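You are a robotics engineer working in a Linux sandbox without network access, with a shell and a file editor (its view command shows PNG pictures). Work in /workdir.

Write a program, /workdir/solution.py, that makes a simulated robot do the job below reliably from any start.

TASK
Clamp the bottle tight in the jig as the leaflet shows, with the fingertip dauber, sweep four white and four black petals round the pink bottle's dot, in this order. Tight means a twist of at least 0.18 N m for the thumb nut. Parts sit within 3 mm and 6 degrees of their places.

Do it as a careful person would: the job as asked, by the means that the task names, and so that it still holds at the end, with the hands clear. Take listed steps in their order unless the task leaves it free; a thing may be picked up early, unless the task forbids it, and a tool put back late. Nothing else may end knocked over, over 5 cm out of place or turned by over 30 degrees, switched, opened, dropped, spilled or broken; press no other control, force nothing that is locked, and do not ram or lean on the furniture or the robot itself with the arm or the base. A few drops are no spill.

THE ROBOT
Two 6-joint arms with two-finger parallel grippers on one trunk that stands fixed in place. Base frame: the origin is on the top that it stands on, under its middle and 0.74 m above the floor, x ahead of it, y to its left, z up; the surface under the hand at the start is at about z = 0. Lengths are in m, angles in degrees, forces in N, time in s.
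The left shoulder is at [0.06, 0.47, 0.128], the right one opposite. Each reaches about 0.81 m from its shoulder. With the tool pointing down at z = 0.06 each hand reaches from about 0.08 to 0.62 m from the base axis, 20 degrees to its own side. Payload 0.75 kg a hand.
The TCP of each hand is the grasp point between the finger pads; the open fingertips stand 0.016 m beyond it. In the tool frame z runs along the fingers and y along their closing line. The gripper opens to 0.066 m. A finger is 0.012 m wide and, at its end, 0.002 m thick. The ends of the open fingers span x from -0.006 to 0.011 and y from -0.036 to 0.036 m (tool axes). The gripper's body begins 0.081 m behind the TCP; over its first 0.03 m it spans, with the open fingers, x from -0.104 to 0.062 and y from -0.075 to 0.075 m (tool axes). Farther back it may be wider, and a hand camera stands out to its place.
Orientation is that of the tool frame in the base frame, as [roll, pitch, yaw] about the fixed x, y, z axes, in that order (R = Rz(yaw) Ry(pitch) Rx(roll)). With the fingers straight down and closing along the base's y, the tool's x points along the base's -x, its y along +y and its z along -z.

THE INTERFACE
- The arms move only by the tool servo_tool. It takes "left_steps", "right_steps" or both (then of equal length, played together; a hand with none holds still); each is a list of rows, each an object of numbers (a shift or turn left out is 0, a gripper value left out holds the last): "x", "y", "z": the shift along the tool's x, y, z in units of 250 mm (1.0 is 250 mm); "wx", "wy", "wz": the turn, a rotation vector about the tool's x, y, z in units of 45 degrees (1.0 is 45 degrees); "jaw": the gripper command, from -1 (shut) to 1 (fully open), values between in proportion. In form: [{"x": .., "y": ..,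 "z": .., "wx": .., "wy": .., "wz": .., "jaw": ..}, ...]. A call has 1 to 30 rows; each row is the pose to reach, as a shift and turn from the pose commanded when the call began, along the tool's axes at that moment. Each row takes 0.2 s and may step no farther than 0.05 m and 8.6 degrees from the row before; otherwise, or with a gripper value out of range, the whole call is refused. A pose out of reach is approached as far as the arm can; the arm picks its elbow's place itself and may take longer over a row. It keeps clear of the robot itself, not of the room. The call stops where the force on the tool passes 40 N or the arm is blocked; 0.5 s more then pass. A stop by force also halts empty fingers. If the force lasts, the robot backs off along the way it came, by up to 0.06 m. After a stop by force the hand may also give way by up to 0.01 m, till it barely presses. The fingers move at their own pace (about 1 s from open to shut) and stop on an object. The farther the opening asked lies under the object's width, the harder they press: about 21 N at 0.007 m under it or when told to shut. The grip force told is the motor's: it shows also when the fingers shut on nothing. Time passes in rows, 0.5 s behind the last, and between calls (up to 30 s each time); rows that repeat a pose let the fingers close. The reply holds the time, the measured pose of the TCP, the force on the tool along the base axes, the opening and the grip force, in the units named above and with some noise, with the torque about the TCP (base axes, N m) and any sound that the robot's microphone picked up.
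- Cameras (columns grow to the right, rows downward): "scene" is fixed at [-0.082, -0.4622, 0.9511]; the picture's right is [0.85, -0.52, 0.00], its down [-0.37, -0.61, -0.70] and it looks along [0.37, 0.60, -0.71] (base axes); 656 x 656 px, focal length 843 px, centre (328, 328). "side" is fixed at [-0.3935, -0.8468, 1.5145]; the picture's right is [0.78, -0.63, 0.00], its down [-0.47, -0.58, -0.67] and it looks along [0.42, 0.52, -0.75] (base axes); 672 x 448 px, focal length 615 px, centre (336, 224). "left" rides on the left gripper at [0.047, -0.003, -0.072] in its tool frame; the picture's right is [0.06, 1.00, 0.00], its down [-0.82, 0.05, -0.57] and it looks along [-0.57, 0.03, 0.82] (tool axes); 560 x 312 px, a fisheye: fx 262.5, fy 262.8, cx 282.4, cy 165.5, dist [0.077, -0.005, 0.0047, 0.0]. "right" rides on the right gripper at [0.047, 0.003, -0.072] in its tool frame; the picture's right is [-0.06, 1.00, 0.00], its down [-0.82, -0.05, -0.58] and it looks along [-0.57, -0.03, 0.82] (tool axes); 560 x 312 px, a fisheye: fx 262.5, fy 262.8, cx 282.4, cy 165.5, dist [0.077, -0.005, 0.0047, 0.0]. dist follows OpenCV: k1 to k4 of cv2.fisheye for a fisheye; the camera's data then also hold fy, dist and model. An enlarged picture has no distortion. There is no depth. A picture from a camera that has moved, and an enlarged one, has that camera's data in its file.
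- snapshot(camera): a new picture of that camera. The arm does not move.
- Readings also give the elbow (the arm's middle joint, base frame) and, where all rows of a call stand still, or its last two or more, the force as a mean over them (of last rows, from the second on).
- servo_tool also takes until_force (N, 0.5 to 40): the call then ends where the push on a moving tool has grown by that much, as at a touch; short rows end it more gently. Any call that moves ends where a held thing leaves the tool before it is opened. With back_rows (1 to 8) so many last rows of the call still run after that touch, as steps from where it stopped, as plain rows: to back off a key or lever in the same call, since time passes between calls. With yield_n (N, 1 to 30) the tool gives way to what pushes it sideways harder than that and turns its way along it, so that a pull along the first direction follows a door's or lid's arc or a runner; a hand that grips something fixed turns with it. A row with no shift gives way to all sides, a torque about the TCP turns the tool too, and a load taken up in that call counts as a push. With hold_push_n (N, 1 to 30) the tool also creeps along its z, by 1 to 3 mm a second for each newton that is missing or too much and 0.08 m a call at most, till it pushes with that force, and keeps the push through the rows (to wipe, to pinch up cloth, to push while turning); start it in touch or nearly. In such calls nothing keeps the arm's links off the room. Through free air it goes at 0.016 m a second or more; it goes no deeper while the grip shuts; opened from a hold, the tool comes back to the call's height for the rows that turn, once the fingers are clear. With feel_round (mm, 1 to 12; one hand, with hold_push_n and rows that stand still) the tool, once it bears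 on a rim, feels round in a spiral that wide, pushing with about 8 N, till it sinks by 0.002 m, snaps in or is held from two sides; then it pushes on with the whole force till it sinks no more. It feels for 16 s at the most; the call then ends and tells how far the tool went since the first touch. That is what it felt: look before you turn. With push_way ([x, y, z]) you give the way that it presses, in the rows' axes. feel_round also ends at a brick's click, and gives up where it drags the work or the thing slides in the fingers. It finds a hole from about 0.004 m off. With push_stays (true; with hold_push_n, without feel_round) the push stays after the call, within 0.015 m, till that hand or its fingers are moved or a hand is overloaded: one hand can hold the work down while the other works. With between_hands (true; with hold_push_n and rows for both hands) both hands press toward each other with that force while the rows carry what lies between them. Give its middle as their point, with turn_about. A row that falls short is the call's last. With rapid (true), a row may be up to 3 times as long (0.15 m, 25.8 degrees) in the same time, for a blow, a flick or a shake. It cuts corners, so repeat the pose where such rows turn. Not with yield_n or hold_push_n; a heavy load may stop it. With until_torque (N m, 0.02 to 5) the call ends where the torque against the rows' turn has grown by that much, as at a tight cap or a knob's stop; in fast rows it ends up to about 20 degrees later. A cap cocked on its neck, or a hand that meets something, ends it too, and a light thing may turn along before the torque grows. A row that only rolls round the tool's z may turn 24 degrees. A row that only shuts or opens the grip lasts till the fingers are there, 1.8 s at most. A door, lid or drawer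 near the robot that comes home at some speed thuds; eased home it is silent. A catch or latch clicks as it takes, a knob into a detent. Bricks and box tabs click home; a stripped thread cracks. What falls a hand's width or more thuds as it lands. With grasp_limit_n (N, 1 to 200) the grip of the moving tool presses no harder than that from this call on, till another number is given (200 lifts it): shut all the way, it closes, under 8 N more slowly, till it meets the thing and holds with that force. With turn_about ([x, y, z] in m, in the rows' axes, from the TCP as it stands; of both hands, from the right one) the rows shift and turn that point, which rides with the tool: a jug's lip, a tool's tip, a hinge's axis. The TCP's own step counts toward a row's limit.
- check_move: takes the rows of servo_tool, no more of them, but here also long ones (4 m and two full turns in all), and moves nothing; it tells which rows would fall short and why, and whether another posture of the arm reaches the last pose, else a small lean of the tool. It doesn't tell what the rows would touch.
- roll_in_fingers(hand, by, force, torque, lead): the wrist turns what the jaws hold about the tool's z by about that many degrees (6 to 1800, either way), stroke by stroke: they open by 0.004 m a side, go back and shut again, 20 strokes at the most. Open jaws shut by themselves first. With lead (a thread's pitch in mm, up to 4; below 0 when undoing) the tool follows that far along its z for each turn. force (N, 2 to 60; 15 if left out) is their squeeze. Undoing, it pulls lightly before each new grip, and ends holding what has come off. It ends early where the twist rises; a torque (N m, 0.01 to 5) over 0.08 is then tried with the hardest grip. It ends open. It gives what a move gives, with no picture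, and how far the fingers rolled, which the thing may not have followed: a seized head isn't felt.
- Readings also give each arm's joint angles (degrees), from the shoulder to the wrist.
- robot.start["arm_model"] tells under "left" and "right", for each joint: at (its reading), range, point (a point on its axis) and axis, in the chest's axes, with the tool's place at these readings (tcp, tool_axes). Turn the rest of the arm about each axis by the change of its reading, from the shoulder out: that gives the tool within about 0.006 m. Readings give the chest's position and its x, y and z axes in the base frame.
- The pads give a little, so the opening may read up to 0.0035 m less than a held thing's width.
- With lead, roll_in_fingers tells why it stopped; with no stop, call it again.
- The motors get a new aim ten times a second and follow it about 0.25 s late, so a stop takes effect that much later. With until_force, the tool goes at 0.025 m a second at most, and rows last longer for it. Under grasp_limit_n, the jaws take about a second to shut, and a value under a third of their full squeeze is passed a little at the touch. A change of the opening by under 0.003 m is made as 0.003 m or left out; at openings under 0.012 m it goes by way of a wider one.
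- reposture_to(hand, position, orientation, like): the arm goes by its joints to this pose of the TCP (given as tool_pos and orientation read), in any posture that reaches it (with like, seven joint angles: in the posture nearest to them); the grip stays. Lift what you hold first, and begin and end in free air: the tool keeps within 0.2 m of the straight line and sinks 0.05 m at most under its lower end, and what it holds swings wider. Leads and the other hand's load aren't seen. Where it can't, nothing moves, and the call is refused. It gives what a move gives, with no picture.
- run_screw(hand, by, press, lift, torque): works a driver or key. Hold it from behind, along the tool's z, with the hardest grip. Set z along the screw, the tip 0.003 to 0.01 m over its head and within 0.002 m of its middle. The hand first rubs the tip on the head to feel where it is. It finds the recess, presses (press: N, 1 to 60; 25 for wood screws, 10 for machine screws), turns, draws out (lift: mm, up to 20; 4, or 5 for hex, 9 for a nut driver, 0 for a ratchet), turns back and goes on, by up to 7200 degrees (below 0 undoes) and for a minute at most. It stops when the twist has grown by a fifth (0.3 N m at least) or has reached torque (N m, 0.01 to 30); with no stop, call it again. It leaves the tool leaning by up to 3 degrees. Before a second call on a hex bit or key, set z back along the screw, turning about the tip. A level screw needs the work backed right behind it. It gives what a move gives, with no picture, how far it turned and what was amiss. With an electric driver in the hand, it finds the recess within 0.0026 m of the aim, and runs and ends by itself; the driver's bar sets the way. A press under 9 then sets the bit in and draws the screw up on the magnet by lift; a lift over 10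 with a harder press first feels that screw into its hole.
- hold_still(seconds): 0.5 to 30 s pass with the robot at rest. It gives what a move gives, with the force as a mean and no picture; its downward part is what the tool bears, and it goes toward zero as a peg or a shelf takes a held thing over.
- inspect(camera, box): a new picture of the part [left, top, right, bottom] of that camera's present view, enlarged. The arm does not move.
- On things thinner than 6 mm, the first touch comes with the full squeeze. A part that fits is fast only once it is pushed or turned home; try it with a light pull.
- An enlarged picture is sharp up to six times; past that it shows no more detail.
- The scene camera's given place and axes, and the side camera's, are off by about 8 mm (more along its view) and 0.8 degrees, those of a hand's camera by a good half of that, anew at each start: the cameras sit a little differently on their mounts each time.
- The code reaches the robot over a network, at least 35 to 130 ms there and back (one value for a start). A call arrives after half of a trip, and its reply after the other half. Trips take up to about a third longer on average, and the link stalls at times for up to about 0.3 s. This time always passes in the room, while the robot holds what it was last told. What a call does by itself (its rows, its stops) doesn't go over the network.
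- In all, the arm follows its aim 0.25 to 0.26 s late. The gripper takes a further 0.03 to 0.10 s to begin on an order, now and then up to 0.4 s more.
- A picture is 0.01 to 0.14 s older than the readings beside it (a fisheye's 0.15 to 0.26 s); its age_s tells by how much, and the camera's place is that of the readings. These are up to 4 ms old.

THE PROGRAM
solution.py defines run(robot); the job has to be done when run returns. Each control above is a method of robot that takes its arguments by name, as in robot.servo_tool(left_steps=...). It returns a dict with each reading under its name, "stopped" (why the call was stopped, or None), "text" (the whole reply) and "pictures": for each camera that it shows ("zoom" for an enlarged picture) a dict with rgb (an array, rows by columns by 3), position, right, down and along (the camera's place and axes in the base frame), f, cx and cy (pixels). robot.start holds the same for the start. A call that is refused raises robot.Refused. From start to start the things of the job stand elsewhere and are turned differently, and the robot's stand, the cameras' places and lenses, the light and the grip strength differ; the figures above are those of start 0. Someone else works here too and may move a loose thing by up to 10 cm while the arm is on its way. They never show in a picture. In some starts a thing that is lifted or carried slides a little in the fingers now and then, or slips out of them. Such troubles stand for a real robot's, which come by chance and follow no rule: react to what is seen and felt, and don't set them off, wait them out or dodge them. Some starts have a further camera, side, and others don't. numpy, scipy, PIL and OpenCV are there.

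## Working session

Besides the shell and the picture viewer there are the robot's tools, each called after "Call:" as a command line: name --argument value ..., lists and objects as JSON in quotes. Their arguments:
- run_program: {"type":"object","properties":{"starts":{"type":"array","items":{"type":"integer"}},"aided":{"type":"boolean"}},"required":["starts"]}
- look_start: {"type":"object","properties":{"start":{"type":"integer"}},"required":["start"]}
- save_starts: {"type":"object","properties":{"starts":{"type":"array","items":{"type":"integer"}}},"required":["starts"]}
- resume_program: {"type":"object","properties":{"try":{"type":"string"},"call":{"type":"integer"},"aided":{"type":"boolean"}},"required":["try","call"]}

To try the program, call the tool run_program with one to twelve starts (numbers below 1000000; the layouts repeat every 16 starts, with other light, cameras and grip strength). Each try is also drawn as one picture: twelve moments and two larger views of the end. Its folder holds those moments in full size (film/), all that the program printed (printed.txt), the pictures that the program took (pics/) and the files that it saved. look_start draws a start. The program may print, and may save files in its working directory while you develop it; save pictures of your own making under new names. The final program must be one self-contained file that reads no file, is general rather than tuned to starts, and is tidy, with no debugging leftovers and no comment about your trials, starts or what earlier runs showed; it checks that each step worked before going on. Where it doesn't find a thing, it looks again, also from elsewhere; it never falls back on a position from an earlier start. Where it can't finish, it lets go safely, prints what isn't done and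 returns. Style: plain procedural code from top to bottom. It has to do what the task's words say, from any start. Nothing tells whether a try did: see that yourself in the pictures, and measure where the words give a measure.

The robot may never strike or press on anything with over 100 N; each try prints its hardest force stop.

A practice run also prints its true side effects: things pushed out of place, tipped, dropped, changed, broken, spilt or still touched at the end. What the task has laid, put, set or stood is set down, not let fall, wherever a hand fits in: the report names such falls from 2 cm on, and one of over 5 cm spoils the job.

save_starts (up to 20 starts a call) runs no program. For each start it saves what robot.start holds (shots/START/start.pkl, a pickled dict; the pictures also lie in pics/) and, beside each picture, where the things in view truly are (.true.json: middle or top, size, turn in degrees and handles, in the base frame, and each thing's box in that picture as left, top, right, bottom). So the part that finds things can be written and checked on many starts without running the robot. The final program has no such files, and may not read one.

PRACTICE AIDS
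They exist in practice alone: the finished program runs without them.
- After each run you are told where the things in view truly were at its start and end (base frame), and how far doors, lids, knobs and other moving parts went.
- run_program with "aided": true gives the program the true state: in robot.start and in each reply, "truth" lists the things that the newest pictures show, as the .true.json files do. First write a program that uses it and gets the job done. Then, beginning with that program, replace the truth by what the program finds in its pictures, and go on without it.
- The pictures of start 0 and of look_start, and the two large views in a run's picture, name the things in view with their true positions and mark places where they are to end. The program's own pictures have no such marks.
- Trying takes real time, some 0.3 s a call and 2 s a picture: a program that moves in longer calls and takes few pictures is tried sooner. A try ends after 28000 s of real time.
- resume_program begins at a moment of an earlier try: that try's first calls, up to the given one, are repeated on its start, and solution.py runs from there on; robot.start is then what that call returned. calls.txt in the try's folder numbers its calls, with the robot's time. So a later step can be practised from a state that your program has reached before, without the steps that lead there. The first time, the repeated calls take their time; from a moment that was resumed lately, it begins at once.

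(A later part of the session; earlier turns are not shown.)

```bash
cd /workdir; ls; wc -l src/*; cat build.sh; cat sum.sh
```

```text
__pycache__
build.sh
dev.py
dev_hooks.py
dev_vis.py
last.sh
mont.py
pics
runs
shots
solution.py
src
start0
step.sh
sum.sh
tools
zs.py
    63 src/a_geom.py
   191 src/b_shapes.py
   269 src/c_vision.py
   197 src/d_arm.py
   144 src/e_plan.py
   115 src/f_look.py
    95 src/g_find.py
   181 src/g_survey.py
   411 src/h_handle.py
    88 src/i_nuts.py
   262 src/j_paint.py
   129 src/k_main.py
  2145 total
#!/bin/bash
# build.sh main.py : development build
cat src/[a-y]_*.py dev_hooks.py "$@" > solution.py && python3 -m py_compile solution.py
#!/bin/bash
# sum.sh run : steps and troubles of each start
for d in $(ls -d runs/$1_start* | sort -t t -k3 -n); do echo "## $d"; awk '/^=====/{s=$2" "$3" "$4" "$5" "$6" "$7" "$8" "$9" "$10" "$11; sub(/attempt/,"a",s); last=$0} /^Trouble|^Stopped|^The bottle|^FAILED/{print "  ["s"] "$0} END{print "  "last}' $d/log.txt | cut -c1-200; tail -3 $d/printed.txt; done
```

```bash
cd /workdir; ./build.sh tools/common.py; cat src/a_geom.py src/b_shapes.py src/c_vision.py
```

```text
from functools import cache
from heapq import heappop, heappush
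from itertools import product

import cv2
import numpy as np
from scipy.ndimage import grey_opening, median_filter
from scipy.optimize import least_squares
from scipy.spatial import ConvexHull
from scipy.spatial.transform import Rotation

MM = 0.001
DEG = np.pi / 180


# ---------------------------------------------------------------- poses (4 x 4 matrices)

def pose(p=(0, 0, 0), R=np.eye(3)):
    T = np.eye(4)
    T[:3, :3], T[:3, 3] = R, p
    return T


def shift(x=0.0, y=0.0, z=0.0):
    return pose((x, y, z))


def turn(axis, degrees):
    return pose(R=Rotation.from_euler(axis, degrees, degrees=True).as_matrix())


def inv(T):
    return pose(-T[:3, :3].T @ T[:3, 3], T[:3, :3].T)


def carry(T, points):
    return np.asarray(points) @ T[:3, :3].T + T[:3, 3]


def from_vector(v):
    return pose(v[:3], Rotation.from_rotvec(v[3:]).as_matrix())


def to_vector(T):
    return np.r_[T[:3, 3], Rotation.from_matrix(T[:3, :3]).as_rotvec()]


def unit(v):
    return v / np.maximum(np.linalg.norm(v, axis=-1, keepdims=True), 1e-12)


def heading(T):
    return np.arctan2(T[1, 0], T[0, 0]) / DEG


def wrap(degrees, period=360):
    return (degrees + period / 2) % period - period / 2


def spread(mm, degrees):
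    """Six standard deviations of a pose, from millimetres and degrees (one figure or three each)."""
    return np.r_[np.ones(3) * mm * MM, np.ones(3) * degrees * DEG]


# ---------------------------------------------------------------- shapes (built from millimetres)

def stroke(a, b, pitch=2.0):
    """Points along a straight edge, each with the edge's direction."""
    a, b = np.array(a, float), np.array(b, float)
    length = np.linalg.norm(b - a)
    trim = min(1.0 / length, 0.3)
    s = np.linspace(trim, 1 - trim, max(1, int(length / pitch)))[:, None]
    return np.c_[(a + s * (b - a)) * MM, np.tile((b - a) / length, (len(s), 1))]


def polygon(corners, pitch=2.0):
    return np.concatenate([stroke(a, b, pitch) for a, b in zip(corners, np.roll(corners, -1, 0))])


def rectangle(y, width, depth, z, pitch=2.0):
    return polygon([(a * width / 2, y + b * depth / 2, z) for a, b in ((1, 1), (-1, 1), (-1, -1), (1, -1))], pitch)


def ring(x, y, z, radius, count=24):
    a = np.arange(count) * 2 * np.pi / count
    return np.c_[np.c_[x + radius * np.cos(a), y + radius * np.sin(a), z + 0 * a] * MM, -np.sin(a), np.cos(a), 0 * a]


def plate_edges(profile, thickness, smooth=()):
    """Edges of an upright plate with this (x, z) profile; smooth corners have no edge across."""
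    half = thickness / 2
    faces = [polygon([(x, y, z) for x, z in profile]) for y in (half, -half)]
    return faces + [stroke((x, -half, z), (x, half, z), 1.0) for k, (x, z) in enumerate(profile) if k not in smooth]


def solid(points, grow=-0.25):
    """The points' convex hull: its face planes, moved outward by grow, and its corners."""
    hull = ConvexHull(np.array(points, float))
    planes = np.unique(np.round(hull.equations, 5), axis=0)
    return {"planes": np.c_[planes[:, :3], (planes[:, 3] - grow) * MM], "corners": hull.points[hull.vertices] * MM}


def block(xs, ys, zs, grow=-0.25):
    return solid([(x, y, z) for x in xs for y in ys for z in zs], grow)


def slab(profile, thickness):
    return solid([(x, y, z) for x, z in profile for y in (thickness / 2, -thickness / 2)])


def turned(origin, axis, profile, grow=-0.4):
    """The convex solid of a (length, radius) profile turned round an axis."""
    u = np.array([0, 1.0, 0])
    v = np.cross(axis, u)
    return solid([np.array(origin) + s * np.array(axis) + r * (u * np.cos(a) + v * np.sin(a))
                  for s, r in profile for a in np.arange(12) * np.pi / 6], grow)


def lathe(origin, axis, profile, pitch=2.0):
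    """Samples of a (length, radius) profile, from which a round part's contour is worked out."""
    lengths, radii = np.array(profile, float).T
    s = np.arange(lengths[0] + 0.5, lengths[-1], pitch)
    slope = np.interp(s + 0.5, lengths, radii) - np.interp(s - 0.5, lengths, radii)
    return np.array(origin) * MM, np.array(axis, float), s * MM, np.interp(s, lengths, radii) * MM, slope


def shape(edges, solids, lathes=(), tint=None):
    return {"edges": np.concatenate([np.zeros((0, 6))] + list(edges)), "solids": solids, "lathes": lathes, "tint": tint}


def skin(solids, pitch):
    """Points spread over the surface of solids, about pitch millimetres apart."""
    points = []
    for body in solids:
        for a, b, c in body["corners"][ConvexHull(body["corners"]).simplices]:
            count = int(max(np.linalg.norm(side) for side in (a - b, b - c, c - a)) / (pitch * MM)) + 2
            u, v = np.triu_indices(count)
            points.append(a + np.outer(u, b - a) / (count - 1) + np.outer(count - 1 - v, c - a) / (count - 1))
    points = np.concatenate([body["corners"] for body in solids] + points)
    return points[np.unique(np.round(points / (0.8 * pitch * MM)), axis=0, return_index=True)[1]]


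# ---------------------------------------------------------------- the things of the job

PLATE, SLOT_FLOOR, STUD_TOP = 18.0, 6.0, 123.0     # heights in the jig, whose y runs toward the bottle's neck
RACK_FLOOR = 4.0                                   # the height at which parts stand in their rack
# A tint is a set of weights for the logarithms of red, green and blue, and the least sum that counts.
TEAL, RED = ((-1, 0.5, 0.5), 0.08), ((1, -1, 0), 0.42)
YELLOW, PINK = ((0.3, 0.7, -1), 0.58), ((0.3, -1, 0.7), 0.0)
STUDS = ((36, 90), (-36, 90))
SLOTS = ((-105, 81), (-15, 81), (-154, 51), (154, 51))
BOTTLE_PROFILE = ((-145, 22), (-142, 28), (-137, 31.3), (-130, 33.4), (-120, 35.1), (-100, 35.8), (-15, 35.8),
                  (-5, 35.4), (5, 33.6), (15, 30.1), (25, 26.3), (35, 23.3), (45, 21.5), (70, 19.3), (100, 16.4),
                  (117, 13.8), (145, 13.3))


def jig_shape():
    edges = [rectangle(0, 110, 350, PLATE, 4), rectangle(0, 110, 350, 0, 8)]
    edges += [rectangle(y, length, 13, PLATE) for y, length in SLOTS] + [ring(x, y, STUD_TOP, 3, 12) for x, y in STUDS]
    studs = [turned((x, y, 0), (0, 0, 1), ((PLATE, 4), (STUD_TOP - 1, 4))) for x, y in STUDS]
    return shape(edges, [block((-55, 55), (-175, 175), (0, PLATE))] + studs,
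                 [lathe((x, y, 0), (0, 0, 1), ((PLATE + 4, 4), (STUD_TOP - 2, 4))) for x, y in STUDS])


def saddle_shape():
    profile = [(-40, 0), (40, 0), (40, 45.5), (30, 45.5), (0, 15.5), (-30, 45.5), (-40, 45.5)]
    halves = [slab([(-side, 0), (40 * side, 0), (40 * side, 45.5), (30 * side, 45.5), (-side, 14.5)], 12)
              for side in (1, -1)]
    return shape(plate_edges(profile, 11.8), halves, tint=TEAL)


def stop_shape():
    arc = [(14 + 11 * np.cos(a), 67 + 11 * np.sin(a)) for a in np.linspace(0, np.pi / 2, 4)]
    profile = [(-25, 0), (25, 0)] + arc + [(-x, z) for x, z in arc[::-1]]
    corners = [lathe((x, 0, 67), (0, 1, 0), ((-5.5, 11), (5.5, 11)), 0.7) for x in (14, -14)]
    return shape(plate_edges(profile, 11.8, smooth=range(2, 10)), [slab(profile, 12)], corners, RED)


def rest_shape():
    profile = [(-48, 0), (48, 0), (48, 74), (20, 74), (20, 35.7), (-20, 35.7), (-20, 74), (-48, 74)]
    posts = [block((20 * side, 48 * side), (-10, 10), (0, 74)) for side in (1, -1)]
    return shape(plate_edges(profile, 19.8) + [ring(x, 0, 74, 4.8, 16) for x, _ in STUDS],
                 posts + [block((-22, 22), (-10, 10), (0, 35.7))])


def bar_shape():
    profile = [(-48, 0), (48, 0), (48, 14), (-48, 14)]
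    return shape(plate_edges(profile, 19.8) + [ring(x, 0, 14, 4.8, 16) for x, _ in STUDS], [slab(profile, 20)],
                 tint=YELLOW)


def nut_shape():
    return shape([ring(0, 0, 17, 13.3, 36), ring(0, 0, 17, 4.2, 16), ring(0, 0, 5.5, 13.7, 36)],
                 [turned((0, 0, 0), (0, 0, 1), ((0, 7), (5.5, 13.7), (16, 13.7), (17, 13.3)))],
                 [lathe((0, 0, 0), (0, 0, 1), ((5.5, 13.7), (16, 13.7)), 1.0)])


def bottle_shape():
    """The bottle lies with its middle at the origin and its neck toward -x."""
    pieces = [turned((0, 0, 0), (-1, 0, 0), BOTTLE_PROFILE[a:b], -0.8) for a, b in ((0, 10), (9, 12), (11, 17))]
    ends = [ring(0, 0, -s, r, 24)[:, [2, 0, 1, 5, 3, 4]] for s, r in ((-145, 22), (144, 12))]
    return shape(ends, pieces, [lathe((0, 0, 0), (-1, 0, 0), BOTTLE_PROFILE[:-1])], PINK)


def rack_shape():
    slots = ((-75, 83), (-25, 53), (25, 83), (75, 53))
    return shape([rectangle(0, 100, 200, 14, 3)] + [rectangle(y, length, 15, 14) for y, length in slots],
                 [block((-50, 50), (-100, 100), (0, 14))])


def dauber_shape():
    """The dauber stands on its tip."""
    foam = [(6 - 6 * np.cos(a), 6 * np.sin(a)) for a in np.linspace(0.05, np.pi / 2, 8)] + [(12, 6)]
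    profiles = (foam, ((12, 8), (89, 8), (92, 6)))
    return shape([ring(0, 0, 12, 8, 36)], [turned((0, 0, 0), (0, 0, 1), profile, -0.25) for profile in profiles],
                 [lathe((0, 0, 0), (0, 0, 1), profile, 1.0) for profile in profiles])


def handle_shape():
    """What shows of the dauber above its block."""
    profile = ((32, 8), (89, 8), (92, 6))
    return shape([ring(0, 0, 92, 6.5)], [turned((0, 0, 0), (0, 0, 1), profile)], [lathe((0, 0, 0), (0, 0, 1), profile)])


def holder_shape():
    uprights = [stroke((x, y, 0), (x, y, 34)) for x in (22.5, -22.5) for y in (22.5, -22.5)]
    return shape([rectangle(0, 45, 45, 34), rectangle(0, 45, 45, 0), ring(0, 0, 34, 9.1)] + uprights,
                 [block((-22.5, 22.5), (-22.5, 22.5), (0, 34))])


def kind(name, shape_of_part, colour, grips=(), height=0.0):
    """A sort of part.

    colour gives the ranges of its lightness, redness and yellowness, as logarithms and beside the table's wood.
    A grip is a place (x, z) on the part for the fingertips, the turn of their closing line from the
    part's y, and the width that they close on. height is that of the part's origin over the table.
    """
    return {"name": name, "shape": shape_of_part, "skin": skin(shape_of_part["solids"], 8), "colour": colour,
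            "grips": grips, "height": height * MM}


ANY = (-9, 9)
WOOD, PAPER = (ANY, (-0.07, 0.25), (-0.12, 0.2)), ((-0.45, 9), (-0.26, -0.07), (-0.31, -0.13))
WHITE, BLACK = ((0.15, 9), (-0.3, -0.07), (-0.4, -0.15)), ((-9, -0.8), (-0.3, -0.08), (-0.4, -0.17))
SADDLE = kind("saddle", saddle_shape(), (ANY, (-9, -0.3), (-9, -0.13)), ((24, 25, 0, 12), (32, 33, 0, 12), (-24, 25, 0, 12)))
STOP = kind("end stop", stop_shape(), (ANY, (0.32, 9), ANY), ((4, 42, 0, 12), (4, 60, 0, 12)))
REST = kind("neck rest", rest_shape(), ((-9, -0.25), (-0.08, 0.22), (-0.24, 0.12)),
            ((0, 26, 0, 20), (34, 60, 0, 20), (34, 60, 90, 28), (34, 60, -90, 28)))
BOTTLE = kind("bottle", bottle_shape(), ((-0.4, 9), (-0.13, 0.1), (-9, -0.29)), height=40)
BAR = kind("clamp bar", bar_shape(), (ANY, (-0.2, 0.2), (0.22, 9)), [(x, z, 0, 20) for x in (10, -10) for z in (5, 8)])
NUT = kind("thumb nut", nut_shape(), ((-9, -0.2), (-0.27, -0.07), (-0.4, -0.14)), ((1, 6, 0, 28),))
HANDLE = kind("dauber", handle_shape(), (ANY, (-9, -0.22), (-0.08, 9)), height=4)
DAUBER = kind("dauber", dauber_shape(), HANDLE["colour"], height=4)
HOLDER = kind("dauber's block", holder_shape(), WOOD)

# ---------------------------------------------------------------- pictures and edge fitting

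def prepare(picture):
    """A picture's lens data, with a smoothed copy in which edges count by their contrast."""
    view = dict(picture)
    view["image"] = cv2.GaussianBlur(np.log(picture["rgb"].astype(np.float32) + 20), (0, 0), 0.7)
    view["told"] = pose(picture["position"],
                        Rotation.from_matrix(np.c_[picture["right"], picture["down"], picture["along"]]).as_matrix())
    view["camera"], view["open"] = view["told"], np.ones(picture["rgb"].shape[:2], np.uint8)
    return view


def project(view, points):
    """Pixels of points given in the camera's frame."""
    x, y, z = points[..., 0], points[..., 1], points[..., 2]
    if view.get("model") == "fisheye":
        r = np.maximum(np.hypot(x, y), 1e-9)
        angle = np.minimum(np.arctan2(r, z), 1.5)
        scale = angle * np.polyval(np.r_[view["dist"][::-1], 1], angle ** 2) / r
    else:
        scale = 1 / np.maximum(z, 1e-3)
    return np.stack([view["cx"] + view["f"] * x * scale, view["cy"] + view.get("fy", view["f"]) * y * scale], -1)


def rays(view, pixels):
    """Unit directions of pixels in the camera's frame."""
    xy = (np.asarray(pixels, float) - [view["cx"], view["cy"]]) / [view["f"], view.get("fy", view["f"])]
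    if view.get("model") != "fisheye":
        return unit(np.concatenate([xy, np.ones_like(xy[..., :1])], -1))
    table = np.linspace(0, 1.5, 300)
    angle = np.interp(np.linalg.norm(xy, axis=-1, keepdims=True),
                      table * np.polyval(np.r_[view["dist"][::-1], 1], table ** 2), table)
    return np.concatenate([unit(xy) * np.sin(angle), np.cos(angle)], -1)


def on_level(view, camera, pixels, z):
    """Where the rays through these pixels meet the level plane at height z."""
    ways = rays(view, pixels) @ camera[:3, :3].T
    return camera[:3, 3] + ways * (z - camera[2, 3]) / np.minimum(ways[..., 2:], -1e-3)


def in_frame(view, pixels, margin=3):
    rows, columns = view["rgb"].shape[:2]
    return ((pixels >= margin) & (pixels <= [columns - 1 - margin, rows - 1 - margin])).all(-1)


def sample(image, pixels):
    flat = pixels.reshape(len(pixels), -1, 2).astype(np.float32)
    values = cv2.remap(image, flat, None, cv2.INTER_LINEAR, borderMode=cv2.BORDER_REPLICATE)
    return values.reshape(pixels.shape[:-1] + image.shape[2:])


def hidden(eye, points, things):
    """Which points lie behind a solid of these things, seen from the eye."""
    covered = np.zeros(len(points), bool)
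    for thing in things:
        back = inv(thing["pose"])
        start, ends = carry(back, eye), carry(back, points)
        for body in thing["shape"]["solids"]:
            planes = body["planes"]
            gap = planes[:, :3] @ start + planes[:, 3]
            rate = (ends - start) @ planes[:, :3].T
            crossing = -gap / np.where(np.abs(rate) < 1e-12, 1e-12, rate)
            enter = np.where(rate < 0, crossing, 0).max(1)
            leave = np.where(rate >= 0, crossing, 1).min(1)
            covered |= enter < leave
    return covered


def outline(thing, eye):
    """Points and directions, in the thing's frame, of its edges and of its round parts' contours."""
    eye = carry(inv(thing["pose"]), eye)
    rows = [thing["shape"]["edges"]]
    for origin, axis, s, r, slope in thing["shape"]["lathes"]:
        along = (eye - origin) @ axis
        across = eye - origin - along * axis
        toward, aside = unit(across), np.cross(axis, unit(across))
        cosine = (r + slope * (along - s)) / max(np.linalg.norm(across), 1e-6)
        seen = np.abs(cosine) < 0.95
        for side in (1, -1):
            out = np.outer(cosine[seen], toward) + side * np.outer(np.sqrt(1 - cosine[seen] ** 2), aside)
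            points = origin + np.outer(s[seen], axis) + r[seen, None] * out
            rows.append(np.c_[points, unit(np.cross(out - np.outer(slope[seen], axis), eye - points))])
    return np.concatenate(rows)


def traces(view, relative, edges):
    """Pixels and unit normals of edge points; relative is their thing's pose in the camera's frame."""
    points = carry(relative, edges[:, :3])
    pixels = project(view, points)
    along = project(view, points + 1e-4 * edges[:, 3:] @ relative[:3, :3].T) - pixels
    return pixels, unit(along[:, ::-1] * [1, -1])


def visible_edges(view, camera, thing, blockers):
    edges = outline(thing, camera[:3, 3])
    points = carry(thing["pose"], edges[:, :3])
    sight = unit(points - camera[:3, 3])
    keep = in_frame(view, project(view, carry(inv(camera), points))) & (sight @ camera[:3, 2] > 0.3)
    keep &= np.abs((sight * (edges[:, 3:] @ thing["pose"][:3, :3].T)).sum(1)) < 0.995
    edges, points = edges[keep], points[keep]
    return edges[~hidden(camera[:3, 3], points, [thing] + [b for b in blockers if b is not thing])]


def tinted(colours, tint):
    """How surely, from 0 to 1, these logarithmic colours are of a tint."""
    return np.clip(0.5 + (colours @ np.float32(tint[0]) - tint[1]) / 0.12, 0, 1)


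def nearest_steps(view, pixels, normals, reach, tint=None):
    """For each point, the distance along its normal to the likeliest colour step, and its strength.

    With a tint, steps that have it on one side are preferred.
    """
    offsets = np.arange(-reach - 1.5, reach + 1.6, 0.5)
    tangents = normals[:, ::-1] * [1, -1]
    lines = pixels[:, None] + offsets[:, None] * normals[:, None]
    profile = sum(sample(view["image"], lines + k * tangents[:, None]) for k in (-2, -1, 0, 1, 2)) / 5
    slope = np.linalg.norm(profile[:, 4:] - profile[:, :-4], axis=-1)
    middle, before, after = slope[:, 1:-1], slope[:, :-2], slope[:, 2:]
    places = offsets[3:-3] + 0.25 * (after - before) / np.maximum(2 * middle - before - after, 1e-6)
    peaks = (middle >= before) & (middle > after)
    merit = np.where(peaks, np.sqrt(np.minimum(middle, 0.8)) * np.exp(-0.5 * (offsets[3:-3] / (0.8 * reach)) ** 2), 0)
    if tint:
        own = tinted(profile, tint)
        merit *= 0.25 + 0.75 * np.maximum(own[:, :-6], own[:, 6:])
    best = merit.argmax(1)[:, None]
    strength = np.take_along_axis(np.where(peaks, middle, 0), best, 1)[:, 0]
    return np.where(strength > 0, np.take_along_axis(places, best, 1)[:, 0], 0), strength


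def edge_rates(view, relative, edges, normals):
    """How far the edge points move along their normals as their thing shifts and turns in its own frame."""
    points = carry(relative, edges[:, :3])
    base = project(view, points)
    push = np.stack([((project(view, points + 1e-5 * axis) - base) * normals).sum(1) / 1e-5
                     for axis in relative[:3, :3].T], 1)
    return np.c_[push, np.cross(edges[:, :3], push)]


def transfer(T):
    """Carries a small shift and turn from the frame at T to the frame that T is given in."""
    A = np.zeros((6, 6))
    A[:3, :3] = A[3:, 3:] = T[:3, :3]
    A[:3, 3:] = np.cross(T[:3, 3], T[:3, :3].T).T
    return A


def fit(views, camera, things, blockers=(), doubt=None, reaches=(8, 5, 3, 2, 2)):
    """Moves the camera and the things until the things' edges lie on the pictures' colour steps.

    The views share one camera. doubt is the covariance of its pose (None: it is fixed); a thing's
    "doubt" tells how far it may be from its "guess". Each thing gets a new "pose", its "match"
    (the share of its edges that were found) and their "count". Returns the camera's pose.
    """
    first, size = camera, 6 * (len(things) + 1)
    finest = min(view["f"] for view in views)
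    for reach in reaches:
        found = []
        for view in views:
            span = min(reach * (view["f"] / finest if reach > 2 else 1), 30)
            for k, thing in enumerate(things):
                edges = visible_edges(view, camera, thing, list(things) + list(blockers))
                if len(edges):
                    pixels, normals = traces(view, inv(camera) @ thing["pose"], edges)
                    offsets, strength = nearest_steps(view, pixels, normals, span, thing["shape"]["tint"])
                    crowding = np.minimum(1, view["f"] / 400) if len(views) > 1 else 1
                    found.append((view, k, edges, normals, pixels + offsets[:, None] * normals,
                                  crowding * np.clip((strength - 0.04) / 0.15, 0, 1), span))
        for _ in range(3):
            H, g = np.zeros((size, size)), np.zeros(size)
            H[:6, :6] = np.linalg.inv(np.eye(6) * 1e-14 + (0 if doubt is None else doubt))
            g[:6] = -H[:6, :6] @ to_vector(inv(first) @ camera)
            for k, thing in enumerate(things):
                own = slice(6 * k + 6, 6 * k + 12)
                H[own, own] = np.linalg.inv(np.eye(6) * 1e-14 + thing["doubt"])
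                g[own] = -H[own, own] @ to_vector(inv(thing["guess"]) @ thing["pose"])
                thing["count"], thing["hits"] = 0, 0
            for view, k, edges, normals, targets, trust, span in found:
                relative = inv(camera) @ things[k]["pose"]
                miss = ((targets - project(view, carry(relative, edges[:, :3]))) * normals).sum(1)
                scale = max(0.35 * span, 0.7)
                weight = trust / (1 + (miss / scale) ** 2) ** 2 / (2 * scale) ** 2
                J = np.zeros((len(edges), size))
                J[:, 6 * k + 6:6 * k + 12] = edge_rates(view, relative, edges, normals)
                J[:, :6] = -J[:, 6 * k + 6:6 * k + 12] @ transfer(inv(relative))
                H += J.T @ (J * weight[:, None])
                g += J.T @ (weight * miss)
                things[k]["count"] += len(edges)
                things[k]["hits"] += ((trust > 0.1) & (np.abs(miss) < 1.2 + 0.0008 * view["f"])).sum()
            step = np.linalg.solve(H, g)
            camera = camera @ from_vector(step[:6])
            for k, thing in enumerate(things):
                thing["pose"] = thing["pose"] @ from_vector(step[6 * k + 6:6 * k + 12])
    for thing in things:
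        thing["match"] = thing["hits"] / max(thing["count"], 1)
    views[0]["doubt"] = np.linalg.inv(H)[:6, :6]
    return camera


def edge_maps(view, slack):
    """For eight edge directions, how strong an edge of that direction lies within slack pixels."""
    dx, dy = (cv2.Sobel(view["image"], cv2.CV_32F, *order) / 4 for order in ((1, 0), (0, 1)))
    total = np.sqrt((dx ** 2 + dy ** 2).sum(-1)) + 1e-6
    disc = cv2.getStructuringElement(cv2.MORPH_ELLIPSE, (2 * slack + 1, 2 * slack + 1))
    maps = []
    for angle in np.arange(8) * np.pi / 8:
        part = np.linalg.norm(dx * np.cos(angle) + dy * np.sin(angle), axis=-1) / total
        strength = (np.clip((total - 0.06) / 0.25, 0, 1) * part ** 10).astype(np.float32)
        maps.append(cv2.GaussianBlur(cv2.dilate(strength, disc), (0, 0), 0.5 * slack + 0.3))
    return np.stack(maps)


def agreement(view, maps, relatives, edges):
    """Mean edge strength under a thing's edges, for many poses of it in the camera's frame."""
    points = np.einsum("kij,nj->kni", relatives[:, :3, :3], edges[:, :3]) + relatives[:, None, :3, 3]
    pixels = project(view, points)
    along = project(view, points + 1e-3 * np.einsum("kij,nj->kni", relatives[:, :3, :3], edges[:, 3:])) - pixels
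    bins = np.round(np.arctan2(-along[..., 0], along[..., 1]) * 8 / np.pi).astype(int) % 8
    inside = in_frame(view, pixels, 1)
    u, v = np.round(np.where(inside[..., None], pixels, 0)).astype(int).transpose(2, 0, 1)
    return np.where(inside, maps[bins, v, u], 0.15).mean(1)


def scatter(T, covariance, count, rng):
    """Poses drawn at random round T, with this covariance in T's own frame."""
    steps = rng.multivariate_normal(np.zeros(6), covariance, count, method="eigh")
    moves = np.tile(np.eye(4), (count, 1, 1))
    moves[:, :3, :3], moves[:, :3, 3] = Rotation.from_rotvec(steps[:, 3:]).as_matrix(), steps[:, :3]
    return T @ moves


def climb(first, covariance, merit, count):
    """The pose of the highest merit round a first one, by ever narrower random tries; merit gets them and a slack."""
    rng, seeds = np.random.default_rng(0), first[None]
    for slack, narrowing in ((5, 1.1), (3, 0.35), (2, 0.15), (1, 0.06)):
        tries = np.concatenate([seeds] + [scatter(T, covariance * narrowing ** 2, count // len(seeds), rng)
                                          for T in seeds])
        seeds = tries[np.argsort(-merit(tries, slack))[:12]]
    return seeds[0]


def search(view, camera, thing, blockers, covariance, count=2500):
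    """The pose of a thing that suits the picture's edges best, within a covariance round its pose."""
    edges = visible_edges(view, camera, thing, blockers)
    if len(edges) < 10:
        return thing["pose"]
    edges, precision = edges[::1 + len(edges) // 160], np.linalg.inv(covariance + np.eye(6) * 1e-10)

    def merit(tries, slack):
        away = inv(thing["pose"]) @ tries
        away = np.c_[away[:, :3, 3], Rotation.from_matrix(away[:, :3, :3]).as_rotvec()]
        return agreement(view, edge_maps(view, slack), inv(camera) @ tries, edges) - 0.002 * ((away @ precision) * away).sum(1)

    return climb(thing["pose"], covariance, merit, count)


def placed(shape, T, mm=0.0, degrees=0.0, pivot=np.eye(4)):
    """A thing of this shape, believed to be at T within so many millimetres and degrees, in the axes of its pivot."""
    A = transfer(pivot)
    return {"shape": shape, "pose": T, "guess": T, "doubt": A @ np.diag(spread(np.array(mm), np.array(degrees)) ** 2) @ A.T}


def locate(view, camera, thing, blockers, count):
    """Searches a picture for a thing within its doubt, with so many tries, and fits it. Returns its match."""
    thing["pose"] = search(view, camera, thing, blockers, thing["doubt"], count)
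    fit([view], camera, [thing], blockers, reaches=(4, 3, 2, 2))
    return thing["match"] if thing["count"] > 20 else 0.0
```

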